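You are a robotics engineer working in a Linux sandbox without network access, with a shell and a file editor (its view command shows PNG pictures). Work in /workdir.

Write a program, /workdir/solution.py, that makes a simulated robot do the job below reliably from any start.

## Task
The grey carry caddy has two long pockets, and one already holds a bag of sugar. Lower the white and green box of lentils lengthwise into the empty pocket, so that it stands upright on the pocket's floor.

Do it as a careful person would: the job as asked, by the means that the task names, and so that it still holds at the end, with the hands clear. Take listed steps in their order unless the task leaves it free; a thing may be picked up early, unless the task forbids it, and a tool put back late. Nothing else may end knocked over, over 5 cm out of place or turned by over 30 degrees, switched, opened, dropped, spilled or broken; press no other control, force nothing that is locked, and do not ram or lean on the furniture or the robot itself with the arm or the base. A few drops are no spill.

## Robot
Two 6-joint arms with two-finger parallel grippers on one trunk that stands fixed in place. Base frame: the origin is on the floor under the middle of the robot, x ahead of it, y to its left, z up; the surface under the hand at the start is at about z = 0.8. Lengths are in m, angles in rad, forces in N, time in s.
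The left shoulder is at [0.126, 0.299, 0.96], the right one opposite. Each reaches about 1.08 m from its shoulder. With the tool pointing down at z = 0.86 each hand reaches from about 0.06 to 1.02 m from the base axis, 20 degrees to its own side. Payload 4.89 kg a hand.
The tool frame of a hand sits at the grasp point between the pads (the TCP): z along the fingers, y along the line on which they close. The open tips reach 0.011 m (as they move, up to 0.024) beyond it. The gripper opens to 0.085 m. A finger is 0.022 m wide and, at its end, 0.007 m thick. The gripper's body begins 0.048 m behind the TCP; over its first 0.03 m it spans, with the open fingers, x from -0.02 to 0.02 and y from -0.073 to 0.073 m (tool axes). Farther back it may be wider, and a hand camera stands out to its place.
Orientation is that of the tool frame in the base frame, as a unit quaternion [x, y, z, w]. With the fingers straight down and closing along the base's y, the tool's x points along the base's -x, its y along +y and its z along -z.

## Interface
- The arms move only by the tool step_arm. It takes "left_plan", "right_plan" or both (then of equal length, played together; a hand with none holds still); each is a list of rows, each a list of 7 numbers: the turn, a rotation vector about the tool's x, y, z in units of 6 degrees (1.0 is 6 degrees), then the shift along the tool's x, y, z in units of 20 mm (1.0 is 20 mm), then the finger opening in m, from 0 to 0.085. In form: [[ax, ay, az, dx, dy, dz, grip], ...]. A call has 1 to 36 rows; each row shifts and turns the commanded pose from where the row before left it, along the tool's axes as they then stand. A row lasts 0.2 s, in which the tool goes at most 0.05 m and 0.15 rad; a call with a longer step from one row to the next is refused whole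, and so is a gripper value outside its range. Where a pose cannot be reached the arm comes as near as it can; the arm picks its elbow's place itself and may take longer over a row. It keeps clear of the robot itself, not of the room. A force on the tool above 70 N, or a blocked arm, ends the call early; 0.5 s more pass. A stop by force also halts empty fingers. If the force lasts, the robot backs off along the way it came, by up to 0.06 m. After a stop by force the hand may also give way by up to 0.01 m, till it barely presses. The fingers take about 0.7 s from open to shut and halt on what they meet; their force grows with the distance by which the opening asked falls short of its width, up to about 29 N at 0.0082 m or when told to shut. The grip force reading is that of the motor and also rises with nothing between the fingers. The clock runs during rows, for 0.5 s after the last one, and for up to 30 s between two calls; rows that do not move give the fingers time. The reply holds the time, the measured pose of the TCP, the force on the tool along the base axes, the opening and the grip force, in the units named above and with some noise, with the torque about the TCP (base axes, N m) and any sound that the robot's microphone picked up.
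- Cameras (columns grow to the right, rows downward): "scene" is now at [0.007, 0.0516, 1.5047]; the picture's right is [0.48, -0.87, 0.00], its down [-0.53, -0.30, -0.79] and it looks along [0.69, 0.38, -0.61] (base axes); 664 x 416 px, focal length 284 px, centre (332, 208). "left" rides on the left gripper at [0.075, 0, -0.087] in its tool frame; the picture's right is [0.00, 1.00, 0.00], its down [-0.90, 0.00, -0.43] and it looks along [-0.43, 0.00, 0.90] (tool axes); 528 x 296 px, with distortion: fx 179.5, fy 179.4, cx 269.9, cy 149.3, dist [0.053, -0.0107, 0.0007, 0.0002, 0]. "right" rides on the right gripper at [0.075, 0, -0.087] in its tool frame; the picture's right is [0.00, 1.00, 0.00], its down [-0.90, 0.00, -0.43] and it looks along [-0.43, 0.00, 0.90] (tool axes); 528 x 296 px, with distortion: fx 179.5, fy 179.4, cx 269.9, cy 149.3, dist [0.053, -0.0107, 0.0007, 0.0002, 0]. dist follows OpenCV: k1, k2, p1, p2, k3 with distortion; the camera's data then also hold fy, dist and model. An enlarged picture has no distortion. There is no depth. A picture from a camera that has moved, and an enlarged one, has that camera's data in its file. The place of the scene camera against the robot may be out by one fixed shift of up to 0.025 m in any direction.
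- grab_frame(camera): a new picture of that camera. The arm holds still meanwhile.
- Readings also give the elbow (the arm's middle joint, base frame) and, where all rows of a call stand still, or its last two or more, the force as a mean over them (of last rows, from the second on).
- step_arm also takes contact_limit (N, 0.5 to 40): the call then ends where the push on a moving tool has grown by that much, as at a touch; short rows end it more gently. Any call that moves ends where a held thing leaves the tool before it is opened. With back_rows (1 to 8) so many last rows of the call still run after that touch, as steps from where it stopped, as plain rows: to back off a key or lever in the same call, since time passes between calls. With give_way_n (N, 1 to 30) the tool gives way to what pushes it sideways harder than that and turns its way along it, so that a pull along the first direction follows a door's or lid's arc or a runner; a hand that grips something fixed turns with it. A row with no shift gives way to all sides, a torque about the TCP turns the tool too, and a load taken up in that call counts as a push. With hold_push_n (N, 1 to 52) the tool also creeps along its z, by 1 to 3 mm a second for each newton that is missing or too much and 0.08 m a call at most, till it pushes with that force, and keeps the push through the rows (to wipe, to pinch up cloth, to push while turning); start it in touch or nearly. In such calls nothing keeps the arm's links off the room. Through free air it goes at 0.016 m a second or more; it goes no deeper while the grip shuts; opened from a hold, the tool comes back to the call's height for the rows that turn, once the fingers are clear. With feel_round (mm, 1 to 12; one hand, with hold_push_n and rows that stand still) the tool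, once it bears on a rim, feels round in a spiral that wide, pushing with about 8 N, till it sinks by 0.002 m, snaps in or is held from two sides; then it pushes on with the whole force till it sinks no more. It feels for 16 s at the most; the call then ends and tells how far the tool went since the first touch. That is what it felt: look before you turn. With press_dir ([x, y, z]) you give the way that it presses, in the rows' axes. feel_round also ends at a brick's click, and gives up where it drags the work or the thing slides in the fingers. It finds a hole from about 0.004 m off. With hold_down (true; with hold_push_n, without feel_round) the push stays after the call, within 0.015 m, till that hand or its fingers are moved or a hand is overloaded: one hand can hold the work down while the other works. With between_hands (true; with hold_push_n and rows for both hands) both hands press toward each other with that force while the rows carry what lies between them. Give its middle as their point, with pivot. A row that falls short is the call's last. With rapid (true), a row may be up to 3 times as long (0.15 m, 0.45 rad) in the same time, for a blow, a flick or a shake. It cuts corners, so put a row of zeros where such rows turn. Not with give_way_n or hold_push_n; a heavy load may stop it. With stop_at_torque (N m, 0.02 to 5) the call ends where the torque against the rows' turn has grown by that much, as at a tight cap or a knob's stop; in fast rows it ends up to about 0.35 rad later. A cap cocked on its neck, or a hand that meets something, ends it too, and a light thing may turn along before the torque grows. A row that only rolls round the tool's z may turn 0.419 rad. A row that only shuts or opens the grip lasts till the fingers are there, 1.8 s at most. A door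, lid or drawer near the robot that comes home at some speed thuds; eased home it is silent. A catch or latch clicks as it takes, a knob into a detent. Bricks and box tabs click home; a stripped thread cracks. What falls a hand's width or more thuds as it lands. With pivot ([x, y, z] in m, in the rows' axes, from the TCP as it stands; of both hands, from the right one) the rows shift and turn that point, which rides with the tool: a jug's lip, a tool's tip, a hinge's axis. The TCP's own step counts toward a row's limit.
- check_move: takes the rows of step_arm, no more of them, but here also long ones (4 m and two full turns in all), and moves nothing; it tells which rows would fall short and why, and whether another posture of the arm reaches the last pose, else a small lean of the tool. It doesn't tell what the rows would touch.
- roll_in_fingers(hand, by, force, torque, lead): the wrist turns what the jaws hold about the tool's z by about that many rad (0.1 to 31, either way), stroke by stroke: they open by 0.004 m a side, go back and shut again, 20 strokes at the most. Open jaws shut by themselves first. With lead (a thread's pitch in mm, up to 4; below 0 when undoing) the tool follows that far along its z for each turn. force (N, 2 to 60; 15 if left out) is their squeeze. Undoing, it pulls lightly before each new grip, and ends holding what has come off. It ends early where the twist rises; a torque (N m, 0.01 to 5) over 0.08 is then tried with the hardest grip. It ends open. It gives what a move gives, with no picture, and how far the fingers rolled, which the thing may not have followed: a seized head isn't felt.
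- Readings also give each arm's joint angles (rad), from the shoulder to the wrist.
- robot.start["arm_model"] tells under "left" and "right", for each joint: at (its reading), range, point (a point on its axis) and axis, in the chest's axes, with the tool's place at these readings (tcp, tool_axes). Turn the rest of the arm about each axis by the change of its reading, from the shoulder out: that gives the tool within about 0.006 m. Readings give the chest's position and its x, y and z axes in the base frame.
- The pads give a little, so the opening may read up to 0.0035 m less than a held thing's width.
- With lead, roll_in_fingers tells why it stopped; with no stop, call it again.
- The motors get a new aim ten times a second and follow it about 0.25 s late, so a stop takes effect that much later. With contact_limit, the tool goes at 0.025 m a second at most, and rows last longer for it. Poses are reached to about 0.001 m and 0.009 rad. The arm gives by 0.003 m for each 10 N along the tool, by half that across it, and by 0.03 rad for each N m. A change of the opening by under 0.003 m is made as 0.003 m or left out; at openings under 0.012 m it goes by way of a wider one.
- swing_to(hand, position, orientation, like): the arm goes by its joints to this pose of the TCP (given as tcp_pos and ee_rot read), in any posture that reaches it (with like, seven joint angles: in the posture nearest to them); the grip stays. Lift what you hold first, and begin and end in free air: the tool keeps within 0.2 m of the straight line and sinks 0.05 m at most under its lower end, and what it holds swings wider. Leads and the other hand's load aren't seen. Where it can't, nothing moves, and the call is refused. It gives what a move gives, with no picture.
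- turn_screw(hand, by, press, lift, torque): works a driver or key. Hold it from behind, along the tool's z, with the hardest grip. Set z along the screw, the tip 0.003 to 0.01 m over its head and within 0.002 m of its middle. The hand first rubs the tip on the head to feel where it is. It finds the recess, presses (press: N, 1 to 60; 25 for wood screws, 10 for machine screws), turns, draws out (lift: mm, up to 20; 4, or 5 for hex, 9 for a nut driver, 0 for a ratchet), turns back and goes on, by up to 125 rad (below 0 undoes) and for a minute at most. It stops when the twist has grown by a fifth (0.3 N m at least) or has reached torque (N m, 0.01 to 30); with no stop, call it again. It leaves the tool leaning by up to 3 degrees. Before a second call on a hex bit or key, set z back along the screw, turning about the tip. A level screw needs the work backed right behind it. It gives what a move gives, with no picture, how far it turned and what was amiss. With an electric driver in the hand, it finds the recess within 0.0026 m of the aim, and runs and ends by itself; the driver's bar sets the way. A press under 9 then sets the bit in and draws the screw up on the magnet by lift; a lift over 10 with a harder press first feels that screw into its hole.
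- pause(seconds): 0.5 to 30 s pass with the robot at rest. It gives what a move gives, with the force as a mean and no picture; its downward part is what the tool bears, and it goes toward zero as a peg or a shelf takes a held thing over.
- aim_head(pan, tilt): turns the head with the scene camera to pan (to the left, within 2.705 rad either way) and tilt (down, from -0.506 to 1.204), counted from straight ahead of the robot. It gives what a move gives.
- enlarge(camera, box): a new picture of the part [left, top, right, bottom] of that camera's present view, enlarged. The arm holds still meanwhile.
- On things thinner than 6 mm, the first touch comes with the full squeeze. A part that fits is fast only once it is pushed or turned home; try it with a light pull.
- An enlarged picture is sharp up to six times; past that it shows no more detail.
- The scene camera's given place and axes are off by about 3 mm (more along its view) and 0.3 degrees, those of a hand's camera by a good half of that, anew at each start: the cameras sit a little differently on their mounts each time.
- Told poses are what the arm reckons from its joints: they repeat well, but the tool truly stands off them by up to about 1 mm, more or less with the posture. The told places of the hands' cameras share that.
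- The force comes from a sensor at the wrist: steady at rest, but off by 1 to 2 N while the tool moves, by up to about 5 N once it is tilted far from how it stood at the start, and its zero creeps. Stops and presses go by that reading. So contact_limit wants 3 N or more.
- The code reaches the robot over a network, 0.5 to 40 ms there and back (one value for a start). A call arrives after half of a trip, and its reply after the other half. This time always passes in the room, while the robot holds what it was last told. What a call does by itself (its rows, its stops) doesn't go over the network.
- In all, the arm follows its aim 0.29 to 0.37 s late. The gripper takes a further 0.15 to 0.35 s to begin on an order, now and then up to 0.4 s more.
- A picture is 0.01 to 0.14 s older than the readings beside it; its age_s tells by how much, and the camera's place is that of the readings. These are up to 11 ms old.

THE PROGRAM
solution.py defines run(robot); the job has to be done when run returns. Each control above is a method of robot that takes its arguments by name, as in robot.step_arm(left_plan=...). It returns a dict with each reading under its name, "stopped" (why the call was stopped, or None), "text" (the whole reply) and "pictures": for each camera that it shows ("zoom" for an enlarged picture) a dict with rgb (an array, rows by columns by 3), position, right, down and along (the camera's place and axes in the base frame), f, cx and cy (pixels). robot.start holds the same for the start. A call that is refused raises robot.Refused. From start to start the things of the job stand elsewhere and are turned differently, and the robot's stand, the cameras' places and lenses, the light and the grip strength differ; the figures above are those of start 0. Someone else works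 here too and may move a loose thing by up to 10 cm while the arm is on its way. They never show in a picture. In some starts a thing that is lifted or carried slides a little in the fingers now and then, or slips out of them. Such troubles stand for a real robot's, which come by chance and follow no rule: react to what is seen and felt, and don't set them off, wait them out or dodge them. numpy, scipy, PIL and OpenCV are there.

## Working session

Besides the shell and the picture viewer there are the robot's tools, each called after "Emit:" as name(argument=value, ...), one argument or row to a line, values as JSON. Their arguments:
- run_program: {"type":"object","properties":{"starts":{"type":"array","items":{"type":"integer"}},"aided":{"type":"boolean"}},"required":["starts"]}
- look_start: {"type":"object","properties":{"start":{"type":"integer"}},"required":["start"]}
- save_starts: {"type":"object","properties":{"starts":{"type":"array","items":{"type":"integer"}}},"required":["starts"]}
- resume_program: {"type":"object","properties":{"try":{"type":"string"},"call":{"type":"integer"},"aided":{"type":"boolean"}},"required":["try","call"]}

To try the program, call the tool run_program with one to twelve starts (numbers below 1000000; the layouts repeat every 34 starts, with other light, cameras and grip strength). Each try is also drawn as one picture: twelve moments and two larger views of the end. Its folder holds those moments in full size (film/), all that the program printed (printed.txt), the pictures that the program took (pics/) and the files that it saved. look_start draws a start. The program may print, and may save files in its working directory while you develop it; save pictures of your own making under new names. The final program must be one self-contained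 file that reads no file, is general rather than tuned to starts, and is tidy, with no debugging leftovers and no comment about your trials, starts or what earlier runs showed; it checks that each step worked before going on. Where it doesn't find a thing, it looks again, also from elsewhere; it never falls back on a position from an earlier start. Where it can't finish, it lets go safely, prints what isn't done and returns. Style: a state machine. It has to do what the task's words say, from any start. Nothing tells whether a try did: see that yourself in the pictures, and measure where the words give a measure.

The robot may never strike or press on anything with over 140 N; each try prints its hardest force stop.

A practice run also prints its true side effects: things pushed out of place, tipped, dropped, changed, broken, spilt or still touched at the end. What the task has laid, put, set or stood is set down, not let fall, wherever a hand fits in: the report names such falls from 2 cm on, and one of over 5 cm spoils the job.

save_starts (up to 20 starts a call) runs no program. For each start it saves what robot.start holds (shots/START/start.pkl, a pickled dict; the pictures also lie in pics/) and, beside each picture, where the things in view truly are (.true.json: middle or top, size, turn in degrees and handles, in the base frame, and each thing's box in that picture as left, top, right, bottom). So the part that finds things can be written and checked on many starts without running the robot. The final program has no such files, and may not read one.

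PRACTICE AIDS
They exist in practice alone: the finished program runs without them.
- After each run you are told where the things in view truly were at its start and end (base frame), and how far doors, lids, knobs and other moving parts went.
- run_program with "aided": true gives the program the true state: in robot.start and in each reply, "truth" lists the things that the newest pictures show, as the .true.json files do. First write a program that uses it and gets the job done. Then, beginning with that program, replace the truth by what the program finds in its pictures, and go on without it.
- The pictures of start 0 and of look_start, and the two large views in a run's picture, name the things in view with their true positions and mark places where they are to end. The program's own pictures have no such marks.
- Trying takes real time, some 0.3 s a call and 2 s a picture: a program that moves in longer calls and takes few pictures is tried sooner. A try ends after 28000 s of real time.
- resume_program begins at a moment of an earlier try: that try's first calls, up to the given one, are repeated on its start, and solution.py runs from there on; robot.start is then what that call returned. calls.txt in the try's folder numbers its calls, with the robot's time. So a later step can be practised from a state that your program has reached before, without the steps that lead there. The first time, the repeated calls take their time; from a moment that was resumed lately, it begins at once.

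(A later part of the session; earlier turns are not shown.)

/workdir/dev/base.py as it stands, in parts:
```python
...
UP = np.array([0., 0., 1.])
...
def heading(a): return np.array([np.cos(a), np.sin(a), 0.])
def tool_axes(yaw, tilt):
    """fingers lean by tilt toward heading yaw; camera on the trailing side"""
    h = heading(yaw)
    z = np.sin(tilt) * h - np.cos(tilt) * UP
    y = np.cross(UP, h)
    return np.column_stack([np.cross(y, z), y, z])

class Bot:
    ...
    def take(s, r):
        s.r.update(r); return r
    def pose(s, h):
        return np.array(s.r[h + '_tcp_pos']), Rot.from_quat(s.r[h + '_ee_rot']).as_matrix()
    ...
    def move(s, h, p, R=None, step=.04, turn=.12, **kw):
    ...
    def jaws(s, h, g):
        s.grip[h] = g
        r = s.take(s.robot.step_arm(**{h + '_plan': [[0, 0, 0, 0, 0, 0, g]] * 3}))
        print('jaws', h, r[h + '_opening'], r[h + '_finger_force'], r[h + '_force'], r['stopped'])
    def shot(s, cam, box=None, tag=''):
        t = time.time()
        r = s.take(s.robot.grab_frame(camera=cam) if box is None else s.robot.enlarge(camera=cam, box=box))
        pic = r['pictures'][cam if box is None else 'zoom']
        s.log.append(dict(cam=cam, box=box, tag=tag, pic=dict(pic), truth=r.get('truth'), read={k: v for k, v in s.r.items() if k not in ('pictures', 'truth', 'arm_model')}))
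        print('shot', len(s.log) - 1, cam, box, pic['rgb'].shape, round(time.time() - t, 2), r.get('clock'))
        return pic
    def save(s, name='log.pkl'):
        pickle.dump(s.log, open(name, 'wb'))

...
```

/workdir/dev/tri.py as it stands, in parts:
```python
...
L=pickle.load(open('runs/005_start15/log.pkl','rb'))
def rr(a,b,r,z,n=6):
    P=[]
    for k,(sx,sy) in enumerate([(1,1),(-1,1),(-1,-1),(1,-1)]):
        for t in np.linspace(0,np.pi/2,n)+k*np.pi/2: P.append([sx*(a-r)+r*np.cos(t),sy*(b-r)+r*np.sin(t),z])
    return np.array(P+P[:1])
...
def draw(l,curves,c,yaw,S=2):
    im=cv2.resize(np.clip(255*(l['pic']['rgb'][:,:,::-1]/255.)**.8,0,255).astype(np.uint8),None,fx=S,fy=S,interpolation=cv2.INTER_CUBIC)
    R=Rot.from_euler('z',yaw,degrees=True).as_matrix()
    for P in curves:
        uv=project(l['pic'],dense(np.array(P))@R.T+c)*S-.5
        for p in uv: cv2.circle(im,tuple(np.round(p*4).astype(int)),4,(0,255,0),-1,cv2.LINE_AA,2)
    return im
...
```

View /workdir/pics/a.png

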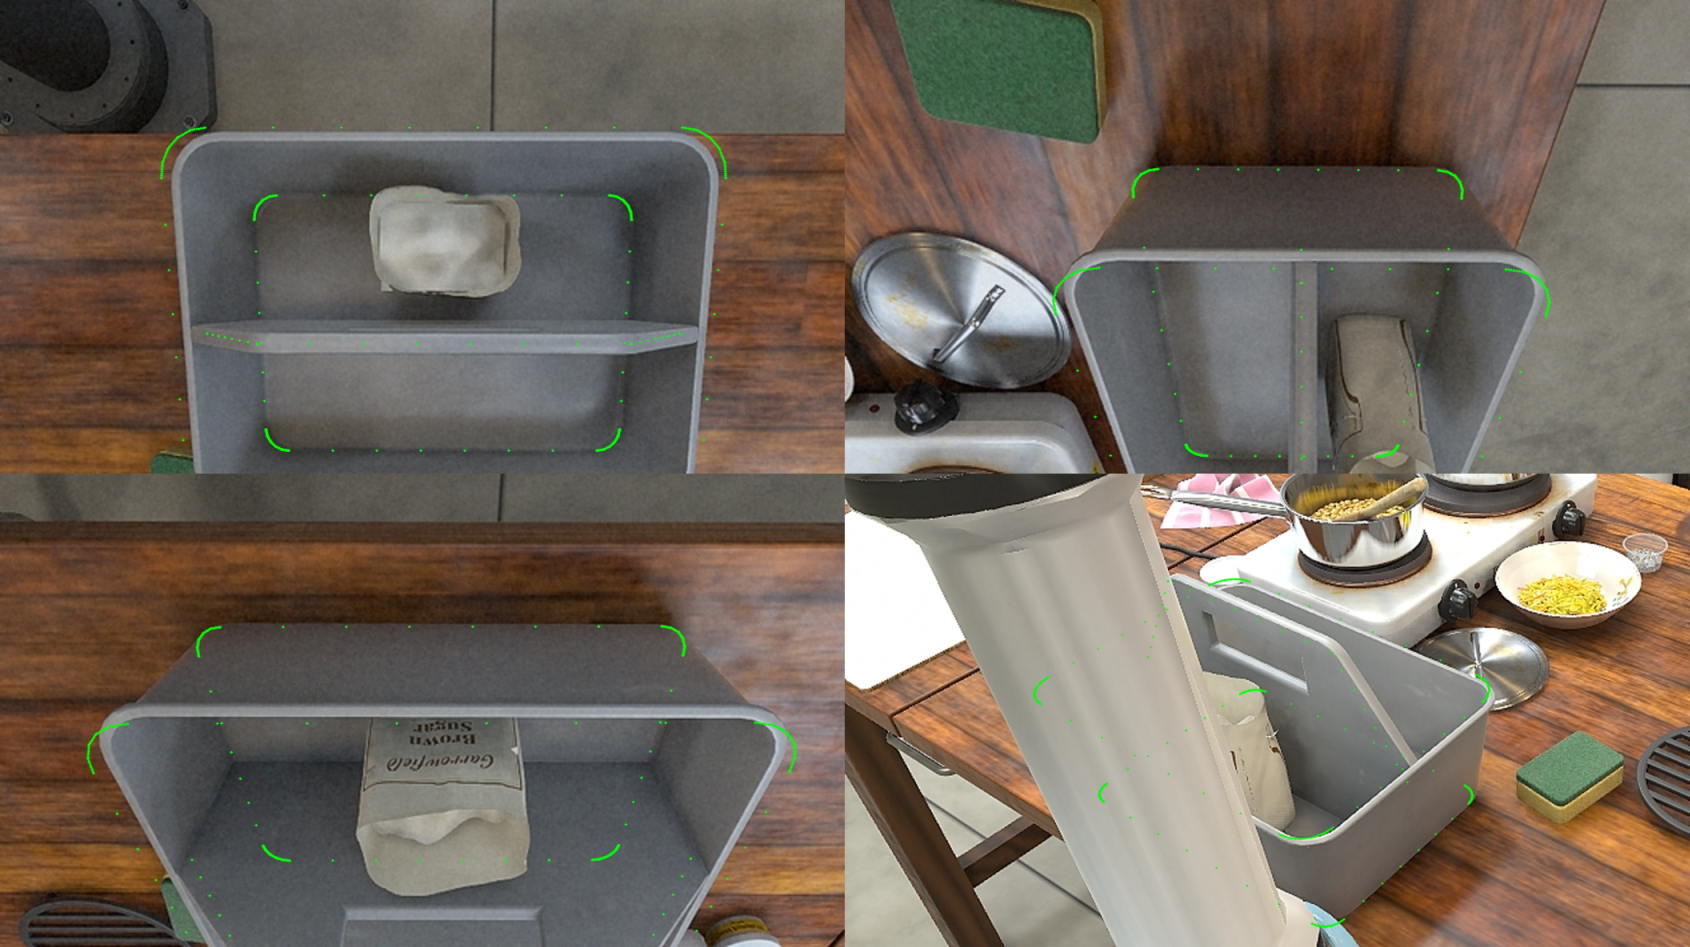

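```bash
cd /workdir; cat > dev/tri2.py <<'E'
import sys; sys.path.insert(0,'dev')
from tri import *
def rect(a,b,z): return [[a,b,z],[-a,b,z],[-a,-b,z],[a,-b,z],[a,b,z]]
cad=[rr(.18,.13,.03,.12),[[-.17,0,.11],[-.10,0,.21],[.10,0,.21],[.17,0,.11]]]
box=[rect(.055,.0225,0),rect(.055,.0225,.15),rect(.053,.018,.17)]
ims=[draw(L[i],cad,[.49,.7,.8],-90) for i in (1,3)]
B=[.394,.117,.8]
b=[draw(L[7],box,B,136,3)[200:800,500:1100],draw(L[8],box,B,136,4)[300:900,850:1400],draw(L[10],box,B,136,4)[240:840,900:1250],cv2.resize(draw(L[13],box,B,136,2)[60:800,350:1100],(612,600))]
cv2.imwrite('pics/a.png',cv2.resize(np.vstack([np.hstack(ims[:2]),np.hstack(b)]),None,fx=.8,fy=.8,interpolation=cv2.INTER_AREA))
E
python3 dev/tri2.py
```

```text
(no output)
```

View /workdir/pics/a.png

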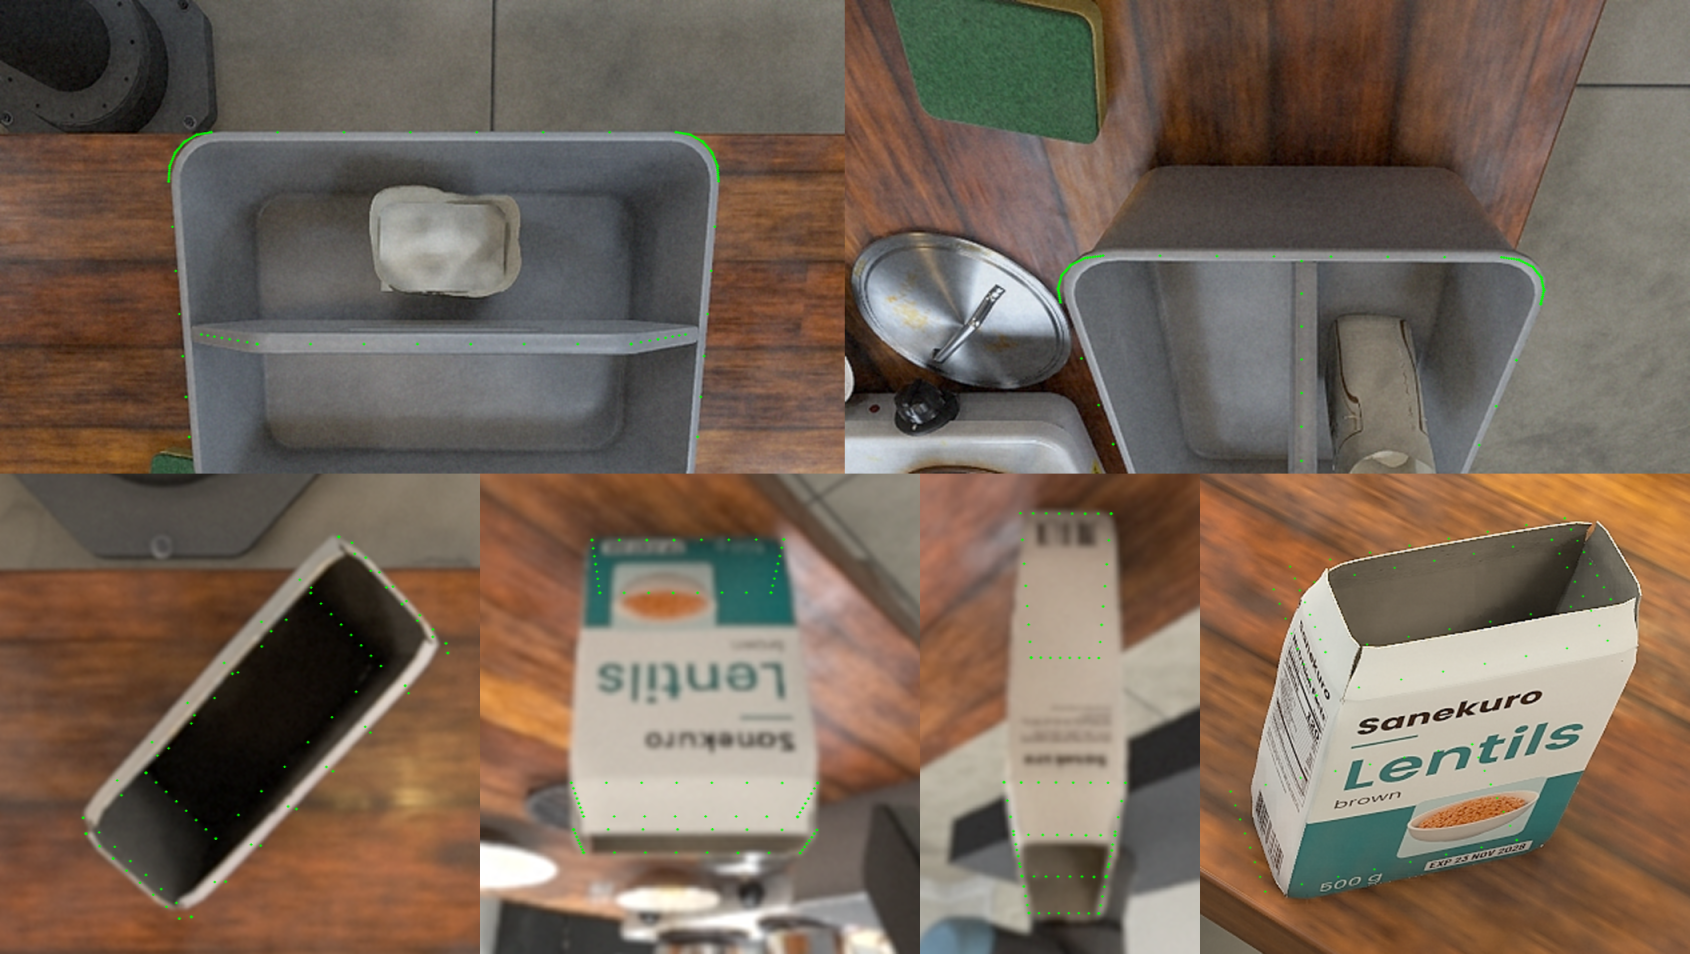

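```bash
cd /workdir; cat > dev/kin.py <<'E'
import sys; sys.path.insert(0,'dev')
from base import *
import json
class Arm:
    def __init__(self, name, start):
        m = start['arm_model'][name]
        pt, ax = np.array(m['point']), np.array(m['axis'])
        flat = lambda v: np.linalg.norm(v - ax[1] * (v @ ax[1]))
        self.side = 1 if name == 'left' else -1
        self.base = pt[0] + start['chest position']
        self.upper, self.fore = flat(pt[3] - pt[1]), flat(pt[4] - pt[3])
        self.lateral = (pt[5] - pt[0]) @ ax[1]
        self.wrist = abs((pt[6] - pt[5]) @ ax[5])
        self.hand = (m['tcp'] - pt[5]) @ np.array(m['tool_axes'])[2]
        self.range = np.array(m['range'])
    def ik(self, p, R, flip=False):
        w = p - self.hand * R[:, 2] - self.base
        d = np.hypot(w[0], w[1])
        if d < abs(self.lateral) + .01: return None, -1
        th = np.arctan2(w[1], w[0]) - np.arcsin(self.lateral / d)
        c, s = np.cos(th), np.sin(th)
        M = np.array([[c, s, 0], [-s, c, 0], [0, 0, 1]]) @ R * [-1, 1, -1]
        phi = np.arctan2(M[0, 2], M[2, 2]); de = -np.arcsin(np.clip(M[1, 2], -1, 1)); ro = np.arctan2(M[1, 0], M[1, 1])
        q6 = np.pi / 2 + self.side * de; q7 = self.side * ro
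        if flip: phi += np.pi; q6 = -q6; q7 = (q7 + 2 * np.pi) % (2 * np.pi) - np.pi
        r = w[0] * c + w[1] * s - self.wrist * np.cos(phi); z = w[2] + self.wrist * np.sin(phi)
        a, b = self.upper, self.fore
        slack = a + b - np.hypot(r, z)
        q4 = np.arccos(np.clip((r * r + z * z - a * a - b * b) / (2 * a * b), -1, 1))
        q2 = np.arctan2(r, z) - np.arctan2(b * np.sin(q4), a + b * np.cos(q4))
        q5 = (q2 + q4 - phi + 1.3) % (2 * np.pi) - 1.3
        return np.array([-self.side * th, q2, 0, q4, q5, q6, q7]), slack
def truth(s):
    th={}
    for c in ['scene','left','right']:
        for t in json.load(open(f'shots/{s}/pics/000_{c}.true.json'))['things']: th[t['name']]=t
    return th
if __name__=='__main__':
    st=pickle.load(open('shots/0/start.pkl','rb'))
    A={n:Arm(n,st) for n in ('left','right')}
    print(vars(A['right']))
    L=pickle.load(open('runs/005_start15/log.pkl','rb'))
    for l in L[2:12:4]:
        for h in A:
            r=l['read'];print(np.round(A[h].ik(np.array(r[h+'_tcp_pos']),Rot.from_quat(r[h+'_ee_rot']).as_matrix())[0]-r[h+'_joint angles'],3))
    for c,yaw in [((.877,.113),45),((.877,.184),45),((.912,.149),45),((.912,.219),45),((.948,.113),45),((.948,.184),45),((.49,.7),90)]:
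        y=np.radians(yaw);h=heading(y);n=np.cross(UP,h)
        for arm in A:
            out=[]
            for tilt in (0,15,30,40,50,60,75):
                p=np.array([*c,0])-.06*n-.08*h
                R=tool_axes(y,np.radians(tilt))
                out.append('%d:%.3f/%.3f'%(tilt,A[arm].ik(p+UP*1.08,R)[1],A[arm].ik(p+UP*.945,R)[1]))
            print(c,arm,*out)
E
python3 dev/kin.py
cat > dev/ex2.py <<'E'
def run(robot):
    b = Bot(robot)
    B = np.array([0.394, 0.117, 0.8]); yaw = np.radians(-44); h = heading(yaw); R = tool_axes(yaw, 0)
    b.move('right', B + UP * .30, R)
    for z in (.175, .16, .145, .13):
        b.move('right', B + UP * z, R, step=.02)
        b.jaws('right', 0.0)
        b.jaws('right', 0.085)
    b.move('right', B + UP * .24, R)
    b.jaws('right', 0.0)
    b.move('right', B + UP * .13, R, contact_limit=4)
    b.move('right', B + UP * .24, R)
    b.jaws('right', 0.085)
    b.move('right', B + UP * .14, R, step=.02)
    b.jaws('right', 0.0)
    print(robot.pause(seconds=1)['text'])
    b.move('right', B + UP * .17, R, step=.01)
    print(robot.pause(seconds=1)['text'])
    b.shot('right'); print(b.r['truth'][0])
    b.move('right', B + UP * .24, tool_axes(yaw, 1.0), turn=.08)
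    print(robot.pause(seconds=3)['text'])
    b.shot('right'); print(b.r['truth'][0])
    b.move('right', B + UP * .17, R, turn=.08)
    b.shot('right'); print(b.r['truth'][0])
    r = b.move('right', B + UP * .12, R, contact_limit=4); print(r['text'])
    b.jaws('right', 0.085)
    b.move('right', B + UP * .24, R)
    b.save()
E
cat dev/base.py dev/ex2.py > solution.py
```

```text
{'side': -1, 'base': array([ 0.06  , -0.42  ,  0.9598]), 'upper': np.float64(0.42497828693313777), 'fore': np.float64(0.39198272847364385), 'lateral': np.float64(0.13400197), 'wrist': np.float64(0.10004118000000001), 'hand': np.float64(0.24207104000000002), 'range': array([[-2.96706,  2.96706],
       [-1.65806,  1.95477],
       [ 0.     ,  0.     ],
       [ 0.03491,  2.86234],
       [-1.15192,  4.76475],
       [-2.96706,  2.96706],
       [-3.05433,  3.05433]])}
[ 0.001 -0.001  0.     0.    -0.002  0.    -0.   ]
[ 0.    -0.     0.     0.    -0.    -0.002 -0.002]
[ 0.002 -0.     0.    -0.001  0.001  0.001  0.   ]
[ 0.     0.001  0.    -0.001 -0.001  0.001  0.001]
[ 0.001  0.     0.    -0.001 -0.     0.001  0.002]
[ 0.     0.     0.    -0.001 -0.001 -0.    -0.001]
(0.877, 0.113) left 0:-0.052/-0.005 15:-0.028/0.017 30:-0.005/0.036 40:0.010/0.047 50:0.024/0.055 60:0.036/0.059 75:0.041/0.050
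(0.877, 0.113) right 0:-0.064/-0.017 15:0.002/0.047 30:0.064/0.104 40:0.101/0.136 50:0.131/0.159 60:0.153/0.171 75:0.163/0.167
(0.877, 0.184) left 0:-0.024/0.024 15:0.004/0.051 30:0.031/0.074 40:0.049/0.086 50:0.065/0.096 60:0.077/0.100 75:0.078/0.086
(0.877, 0.184) right 0:-0.097/-0.052 15:-0.030/0.013 30:0.033/0.071 40:0.069/0.102 50:0.099/0.125 60:0.120/0.138 75:0.131/0.134
(0.912, 0.149) left 0:-0.067/-0.020 15:-0.040/0.004 30:-0.014/0.026 40:0.003/0.038 50:0.018/0.047 60:0.029/0.052 75:0.031/0.039
(0.912, 0.149) right 0:-0.108/-0.064 15:-0.042/-0.000 30:0.020/0.057 40:0.056/0.088 50:0.085/0.111 60:0.106/0.123 75:0.115/0.119
(0.912, 0.219) left 0:-0.043/0.005 15:-0.012/0.034 30:0.019/0.060 40:0.038/0.074 50:0.054/0.084 60:0.066/0.088 75:0.065/0.072
(0.912, 0.219) right 0:-0.142/-0.099 15:-0.075/-0.035 30:-0.013/0.023 40:0.023/0.054 50:0.052/0.076 60:0.072/0.089 75:0.082/0.086
(0.948, 0.113) left 0:-0.111/-0.067 15:-0.085/-0.043 30:-0.061/-0.023 40:-0.045/-0.011 50:-0.031/-0.003 60:-0.020/0.002 75:-0.018/-0.011
(0.948, 0.113) right 0:-0.122/-0.079 15:-0.057/-0.016 30:0.003/0.040 40:0.039/0.071 50:0.068/0.093 60:0.088/0.105 75:0.097/0.100
(0.948, 0.184) left 0:-0.085/-0.040 15:-0.055/-0.012 30:-0.026/0.013 40:-0.009/0.026 50:0.007/0.036 60:0.019/0.040 75:0.017/0.024
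(0.948, 0.184) right 0:-0.154/-0.112 15:-0.088/-0.048 30:-0.026/0.009 40:0.009/0.040 50:0.038/0.062 60:0.058/0.074 75:0.067/0.071
(0.49, 0.7) left 0:0.269/0.347 15:0.298/0.375 30:0.329/0.400 40:0.349/0.414 50:0.369/0.425 60:0.387/0.432 75:0.405/0.424
(0.49, 0.7) right 0:-0.286/-0.249 15:-0.225/-0.190 30:-0.168/-0.138 40:-0.136/-0.109 50:-0.110/-0.089 60:-0.093/-0.079 75:-0.088/-0.085
```

Emit:
run_program(
  starts=[15],
  aided=true,
)

```text
start 15: the program ran to its end; ended at 57 s after 32 calls; force stops 0; side effects: none; picture: runs/006_start15/film.png
truly, at the start (base frame, m): lentils box middle [0.394, 0.117, 0.885], turned 136.0 degrees; tumbler middle [0.68, -0.065, 0.846], turned -90.0 degrees; bag of sugar middle [0.432, 0.7, 0.873], turned -90.0 degrees; cereal bowl middle [0.73, 0.08, 0.834], turned -90.0 degrees; carry caddy middle [0.49, 0.7, 0.905], turned -90.0 degrees; kitchen timer dial middle [0.81, -0.07, 0.848], turned to 0.0 degrees (shut 0.0, open 355.0); kitchen timer middle [0.81, -0.07, 0.817], turned -90.0 degrees; sponge middle [0.65, 0.47, 0.816]; lid middle [0.93, 0.05, 0.859], turned 0.0 degrees
truly, at the end (base frame, m): lentils box middle [0.395, 0.113, 0.885], turned 136.0 degrees; bag of sugar middle [0.432, 0.7, 0.873], turned -90.0 degrees; carry caddy middle [0.49, 0.7, 0.905], turned -90.0 degrees; tumbler middle [0.68, -0.065, 0.846], turned -90.0 degrees; cereal bowl middle [0.73, 0.08, 0.834], turned -90.0 degrees; sponge middle [0.65, 0.47, 0.816]
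truly, parts that move: kitchen timer dial turns from 0 (shut) to 355 (open) degrees: 0 at the start, 0 to 0 on the way, 0 at the end; cutlery drawer slides from 0 (shut) to 330 (open) mm: 0 at the start, 0 to 0 on the way, 0 at the end
0
left_joint angles: [-0.738, -0.456, 0.0, 2.014, 1.56, 1.571, -0.74]
left_elbow: [-0.074, 0.2891, 1.3419]
right_tcp_pos: [0.3938, 0.1181, 1.0387]
right_ee_rot: [0.328, 0.812, -0.18, 0.448]
right_force: [-0.4, 2.9, -3.5]
right_mean force: [-0.46, 2.53, -3.46]
right_wrist_torque: [0.0, 0.08, -0.23]
right_opening: 0.0425
right_finger_force: 40.8
right_joint angles: [1.112, 0.559, 0.0, 1.295, 1.407, 2.508, 2.108]
right_elbow: [0.1531, -0.2149, 1.32]
chest position: [0.0001, -0.0001, 0.96]
chest axes: [[1.0, 0.0, 0.0], [0.0, 1.0, 0.0], [0.0, 0.0, 1.0]]
head pan, tilt: [0.33, 0.894]
shot 1 right None (296, 528, 3) 1.05 None
{'name': 'lentils box', 'centre': [0.446, 0.066, 0.994], 'size': [0.115, 0.048, 0.17], 'yaw': 135.0, 'tilt': 58, 'foot_top_z': [0.9, 1.088]}
move right [0.394 0.117 0.97 ] err [ 0.0013 -0.0006  0.0025] 0.013 F [1.4, -0.7, 0.6] T [-0.06, 0.01, -0.03] None [] t 53.1
shot 2 right None (296, 528, 3) 0.58 None
{'name': 'lentils box', 'centre': [0.397, 0.114, 0.886], 'size': [0.115, 0.048, 0.17], 'yaw': 136.0, 'tilt': 1, 'foot_top_z': [0.8, 0.972]}
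move right [0.394 0.117 0.92 ] err [ 0.0007 -0.001   0.0523] 0.017 F [0.7, 0.6, -2.9] T [-0.01, 0.07, -0.01] stopped in row 1 (right hand): the force on the tool changed by as much as was asked; the commanded pose now lies on the row's line, as far along as the tool got [] t 54.1
clock: 54.1
left_tcp_pos: [0.3759, 0.5263, 1.1048]
left_ee_rot: [0.0, 1.0, 0.0, 0.001]
left_force: [0.4, -0.1, -0.3]
left_wrist_torque: [0.0, 0.06, -0.02]
left_opening: 0.0852
left_finger_force: 0.0
left_joint angles: [-0.738, -0.456, 0.0, 2.014, 1.56, 1.571, -0.74]
left_elbow: [-0.074, 0.2891, 1.3419]
right_tcp_pos: [0.3947, 0.116, 0.9723]
right_ee_rot: [0.374, 0.927, -0.002, 0.008]
right_force: [0.7, 0.6, -2.9]
right_wrist_torque: [-0.01, 0.07, -0.01]
right_opening: 0.0425
right_finger_force: 40.2
right_joint angles: [0.805, 0.367, 0.0, 1.576, 1.944, 1.587, 1.573]
right_elbow: [0.161, -0.305, 1.357]
right joints allow a turn about the tool's z of: [1.396, -4.538]
chest position: [0.0002, -0.0001, 0.96]
chest axes: [[1.0, 0.0, -0.0001], [0.0, 1.0, 0.0], [0.0001, 0.0, 1.0]]
head pan, tilt: [0.33, 0.894]
stopped in row 1 (right hand): the force on the tool changed by as much as was asked; the commanded pose now lies on the row's line, as far along as the tool got
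jaws right 0.0852 0.0 [0.2, 0.2, -0.2] None
move right [0.394 0.117 1.04 ] err [-0.0004  0.      0.0005] 0.005 F [0.3, 0.3, -0.8] T [-0.06, 0.06, -0.02] None [] t 57.0
```

```bash
cd /workdir; grep -E "^(move|jaws|\{|right_mean|right_wrist)" runs/006_start15/printed.txt | cut -c1-220; cat runs/006_start15/calls.txt | cut -c1-100 | head -5; python3 -c "
import pickle,cv2,numpy as np,glob
L=pickle.load(open('runs/006_start15/log.pkl','rb'))
ims=[l['pic']['rgb'][:,:,::-1] for l in L]
cv2.imwrite('pics/a.png',np.hstack(ims))"
```

```text
move right [0.394 0.117 1.1  ] err [-0.0007  0.0005  0.0001] 0.007 F [0.0, 0.7, -0.9] T [-0.08, 0.0, 0.0] None [] t 2.1
move right [0.394 0.117 0.975] err [ 0.0001  0.0005 -0.    ] 0.01 F [-0.1, 0.6, -0.4] T [-0.08, -0.02, -0.01] None [] t 4.1
jaws right 0.0425 40.6 [0.5, 0.2, -0.3] None
jaws right 0.0852 0.0 [0.6, 0.4, -0.2] None
move right [0.394 0.117 0.96 ] err [ 0.0005 -0.0006  0.0001] 0.004 F [0.9, 0.7, -0.6] T [-0.1, 0.12, 0.01] None [] t 8.8
jaws right 0.0473 39.6 [0.4, 0.2, -0.3] None
jaws right 0.0852 0.0 [0.7, 0.7, -0.7] None
move right [0.394 0.117 0.945] err [ 0.0004 -0.0007  0.0003] 0.003 F [0.2, 0.3, -0.5] T [-0.04, 0.04, 0.01] None [] t 13.6
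jaws right 0.0473 40.3 [0.3, 0.6, -0.3] None
jaws right 0.0852 0.1 [0.3, 0.5, -0.7] None
move right [0.394 0.117 0.93 ] err [ 0.0003 -0.0006  0.0004] 0.004 F [0.4, 0.2, 0.1] T [-0.02, 0.06, -0.01] None [] t 18.3
jaws right 0.0521 37.8 [1.0, 0.0, -0.5] None
jaws right 0.0852 0.0 [0.5, 0.0, -0.4] None
move right [0.394 0.117 1.04 ] err [-0.0004  0.0003  0.0002] 0.002 F [0.0, 0.3, -0.3] T [-0.03, 0.0, -0.01] None [] t 23.2
jaws right 0.0 30.9 [-0.1, 0.4, -0.6] None
move right [0.394 0.117 0.93 ] err [0.0015 0.0014 0.0226] 0.011 F [0.1, -0.1, 4.1] T [0.01, 0.05, -0.03] stopped in row 3 (right hand): the force on the tool changed by as much as was asked; the commanded pose now lies o
move right [0.394 0.117 1.04 ] err [-0.0011 -0.0008 -0.0016] 0.005 F [0.7, 0.4, -0.8] T [-0.06, 0.1, -0.02] None [] t 31.5
jaws right 0.0852 0.1 [0.6, 0.4, -0.6] None
move right [0.394 0.117 0.94 ] err [-0.0004 -0.0007  0.0001] 0.008 F [0.0, 0.1, -0.5] T [-0.01, 0.01, 0.0] None [] t 35.4
jaws right 0.0473 40.9 [0.3, 0.6, -0.5] None
right_mean force: [0.47, 0.5, -0.38]
right_wrist_torque: [-0.04, 0.05, 0.01]
move right [0.394 0.117 0.97 ] err [ 0.0002 -0.0003  0.0012] 0.006 F [0.1, -0.5, 2.2] T [-0.02, 0.08, -0.02] None [] t 41.6
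right_mean force: [0.07, -0.43, 1.92]
right_wrist_torque: [-0.05, 0.06, -0.02]
{'name': 'lentils box', 'centre': [0.395, 0.116, 0.885], 'size': [0.115, 0.048, 0.17], 'yaw': 136.0, 'tilt': 0, 'foot_top_z': [0.8, 0.97]}
move right [0.394 0.117 1.04 ] err [-0.0002  0.0009 -0.0016] 0.003 F [-0.4, 2.5, -3.7] T [0.0, 0.06, -0.2] None [] t 46.3
right_mean force: [-0.46, 2.53, -3.46]
right_wrist_torque: [0.0, 0.08, -0.23]
{'name': 'lentils box', 'centre': [0.446, 0.066, 0.994], 'size': [0.115, 0.048, 0.17], 'yaw': 135.0, 'tilt': 58, 'foot_top_z': [0.9, 1.088]}
move right [0.394 0.117 0.97 ] err [ 0.0013 -0.0006  0.0025] 0.013 F [1.4, -0.7, 0.6] T [-0.06, 0.01, -0.03] None [] t 53.1
{'name': 'lentils box', 'centre': [0.397, 0.114, 0.886], 'size': [0.115, 0.048, 0.17], 'yaw': 136.0, 'tilt': 1, 'foot_top_z': [0.8, 0.972]}
move right [0.394 0.117 0.92 ] err [ 0.0007 -0.001   0.0523] 0.017 F [0.7, 0.6, -2.9] T [-0.01, 0.07, -0.01] stopped in row 1 (right hand): the force on the tool changed by as much as was asked; the commanded pose now li
right_wrist_torque: [-0.01, 0.07, -0.01]
jaws right 0.0852 0.0 [0.2, 0.2, -0.2] None
move right [0.394 0.117 1.04 ] err [-0.0004  0.      0.0005] 0.005 F [0.3, 0.3, -0.8] T [-0.06, 0.06, -0.02] None [] t 57.0
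1 2.1 s step_arm
2 4.1 s step_arm
3 6.2 s step_arm
4 8.0 s step_arm
5 8.8 s step_arm
```

View /workdir/pics/a.png

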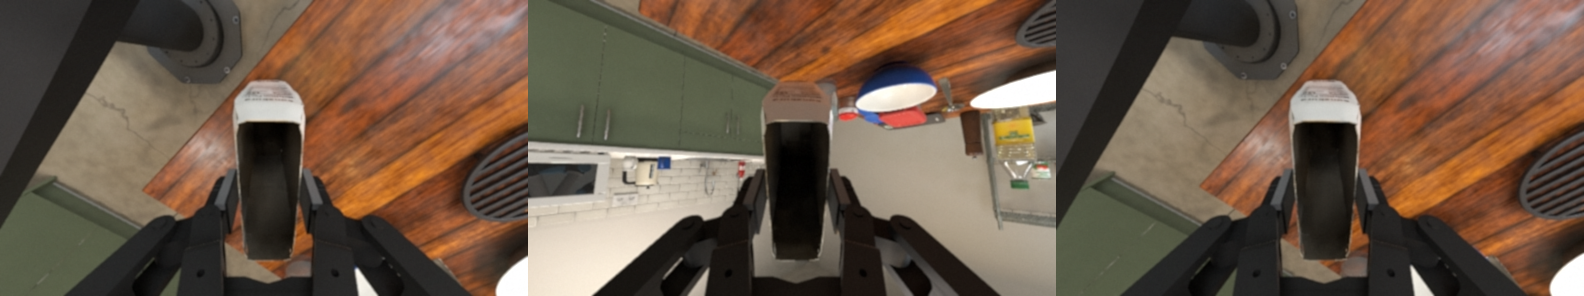

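```bash
cd /workdir; cat > dev/ex3.py <<'E'
def box(b):
    return [t for t in b.r['truth'] if t['name']=='lentils box'][0]
def run(robot):
    b = Bot(robot)
    t = box(b); B = np.array(t['centre']); B[2] = .8
    yaw = (np.radians(t['yaw']) + np.pi/2 - .5) % np.pi - np.pi/2 + .5; h = heading(yaw); R = tool_axes(yaw, np.radians(45))
    hand = 'right'
    b.move(hand, b.pose(hand)[0] * [1,1,0] + UP * 1.12)
    G = B + UP * .14 - h * .025
    b.move(hand, G + UP * .13, R)
    b.move(hand, G, R, step=.02)
    def rep(tag):
        r = b.take(robot.pause(seconds=.6)); t = box(b); p, Rn = b.pose(hand)
        print('#', tag, r['clock'], 'rel', np.round(np.array(t['centre']) - p, 3), t['tilt'], r[hand + '_mean force'], r[hand + '_wrist_torque'], r[hand + '_opening'], r[hand + '_finger_force'])
    rep('open')
    b.jaws(hand, 0.0); rep('shut')
    for z in (.015, .04, .15, .15, .04):
        b.move(hand, G + UP * z, R, step=.02); rep(z)
    b.shot(hand)
    b.move(hand, G - UP * .01, R, contact_limit=4); rep('down')
    b.jaws(hand, 0.085); rep('open')
    b.move(hand, G + UP * .13, R); rep('away')
    b.save()
E
cat dev/base.py dev/ex3.py > solution.py
```

```text
(no output)
```

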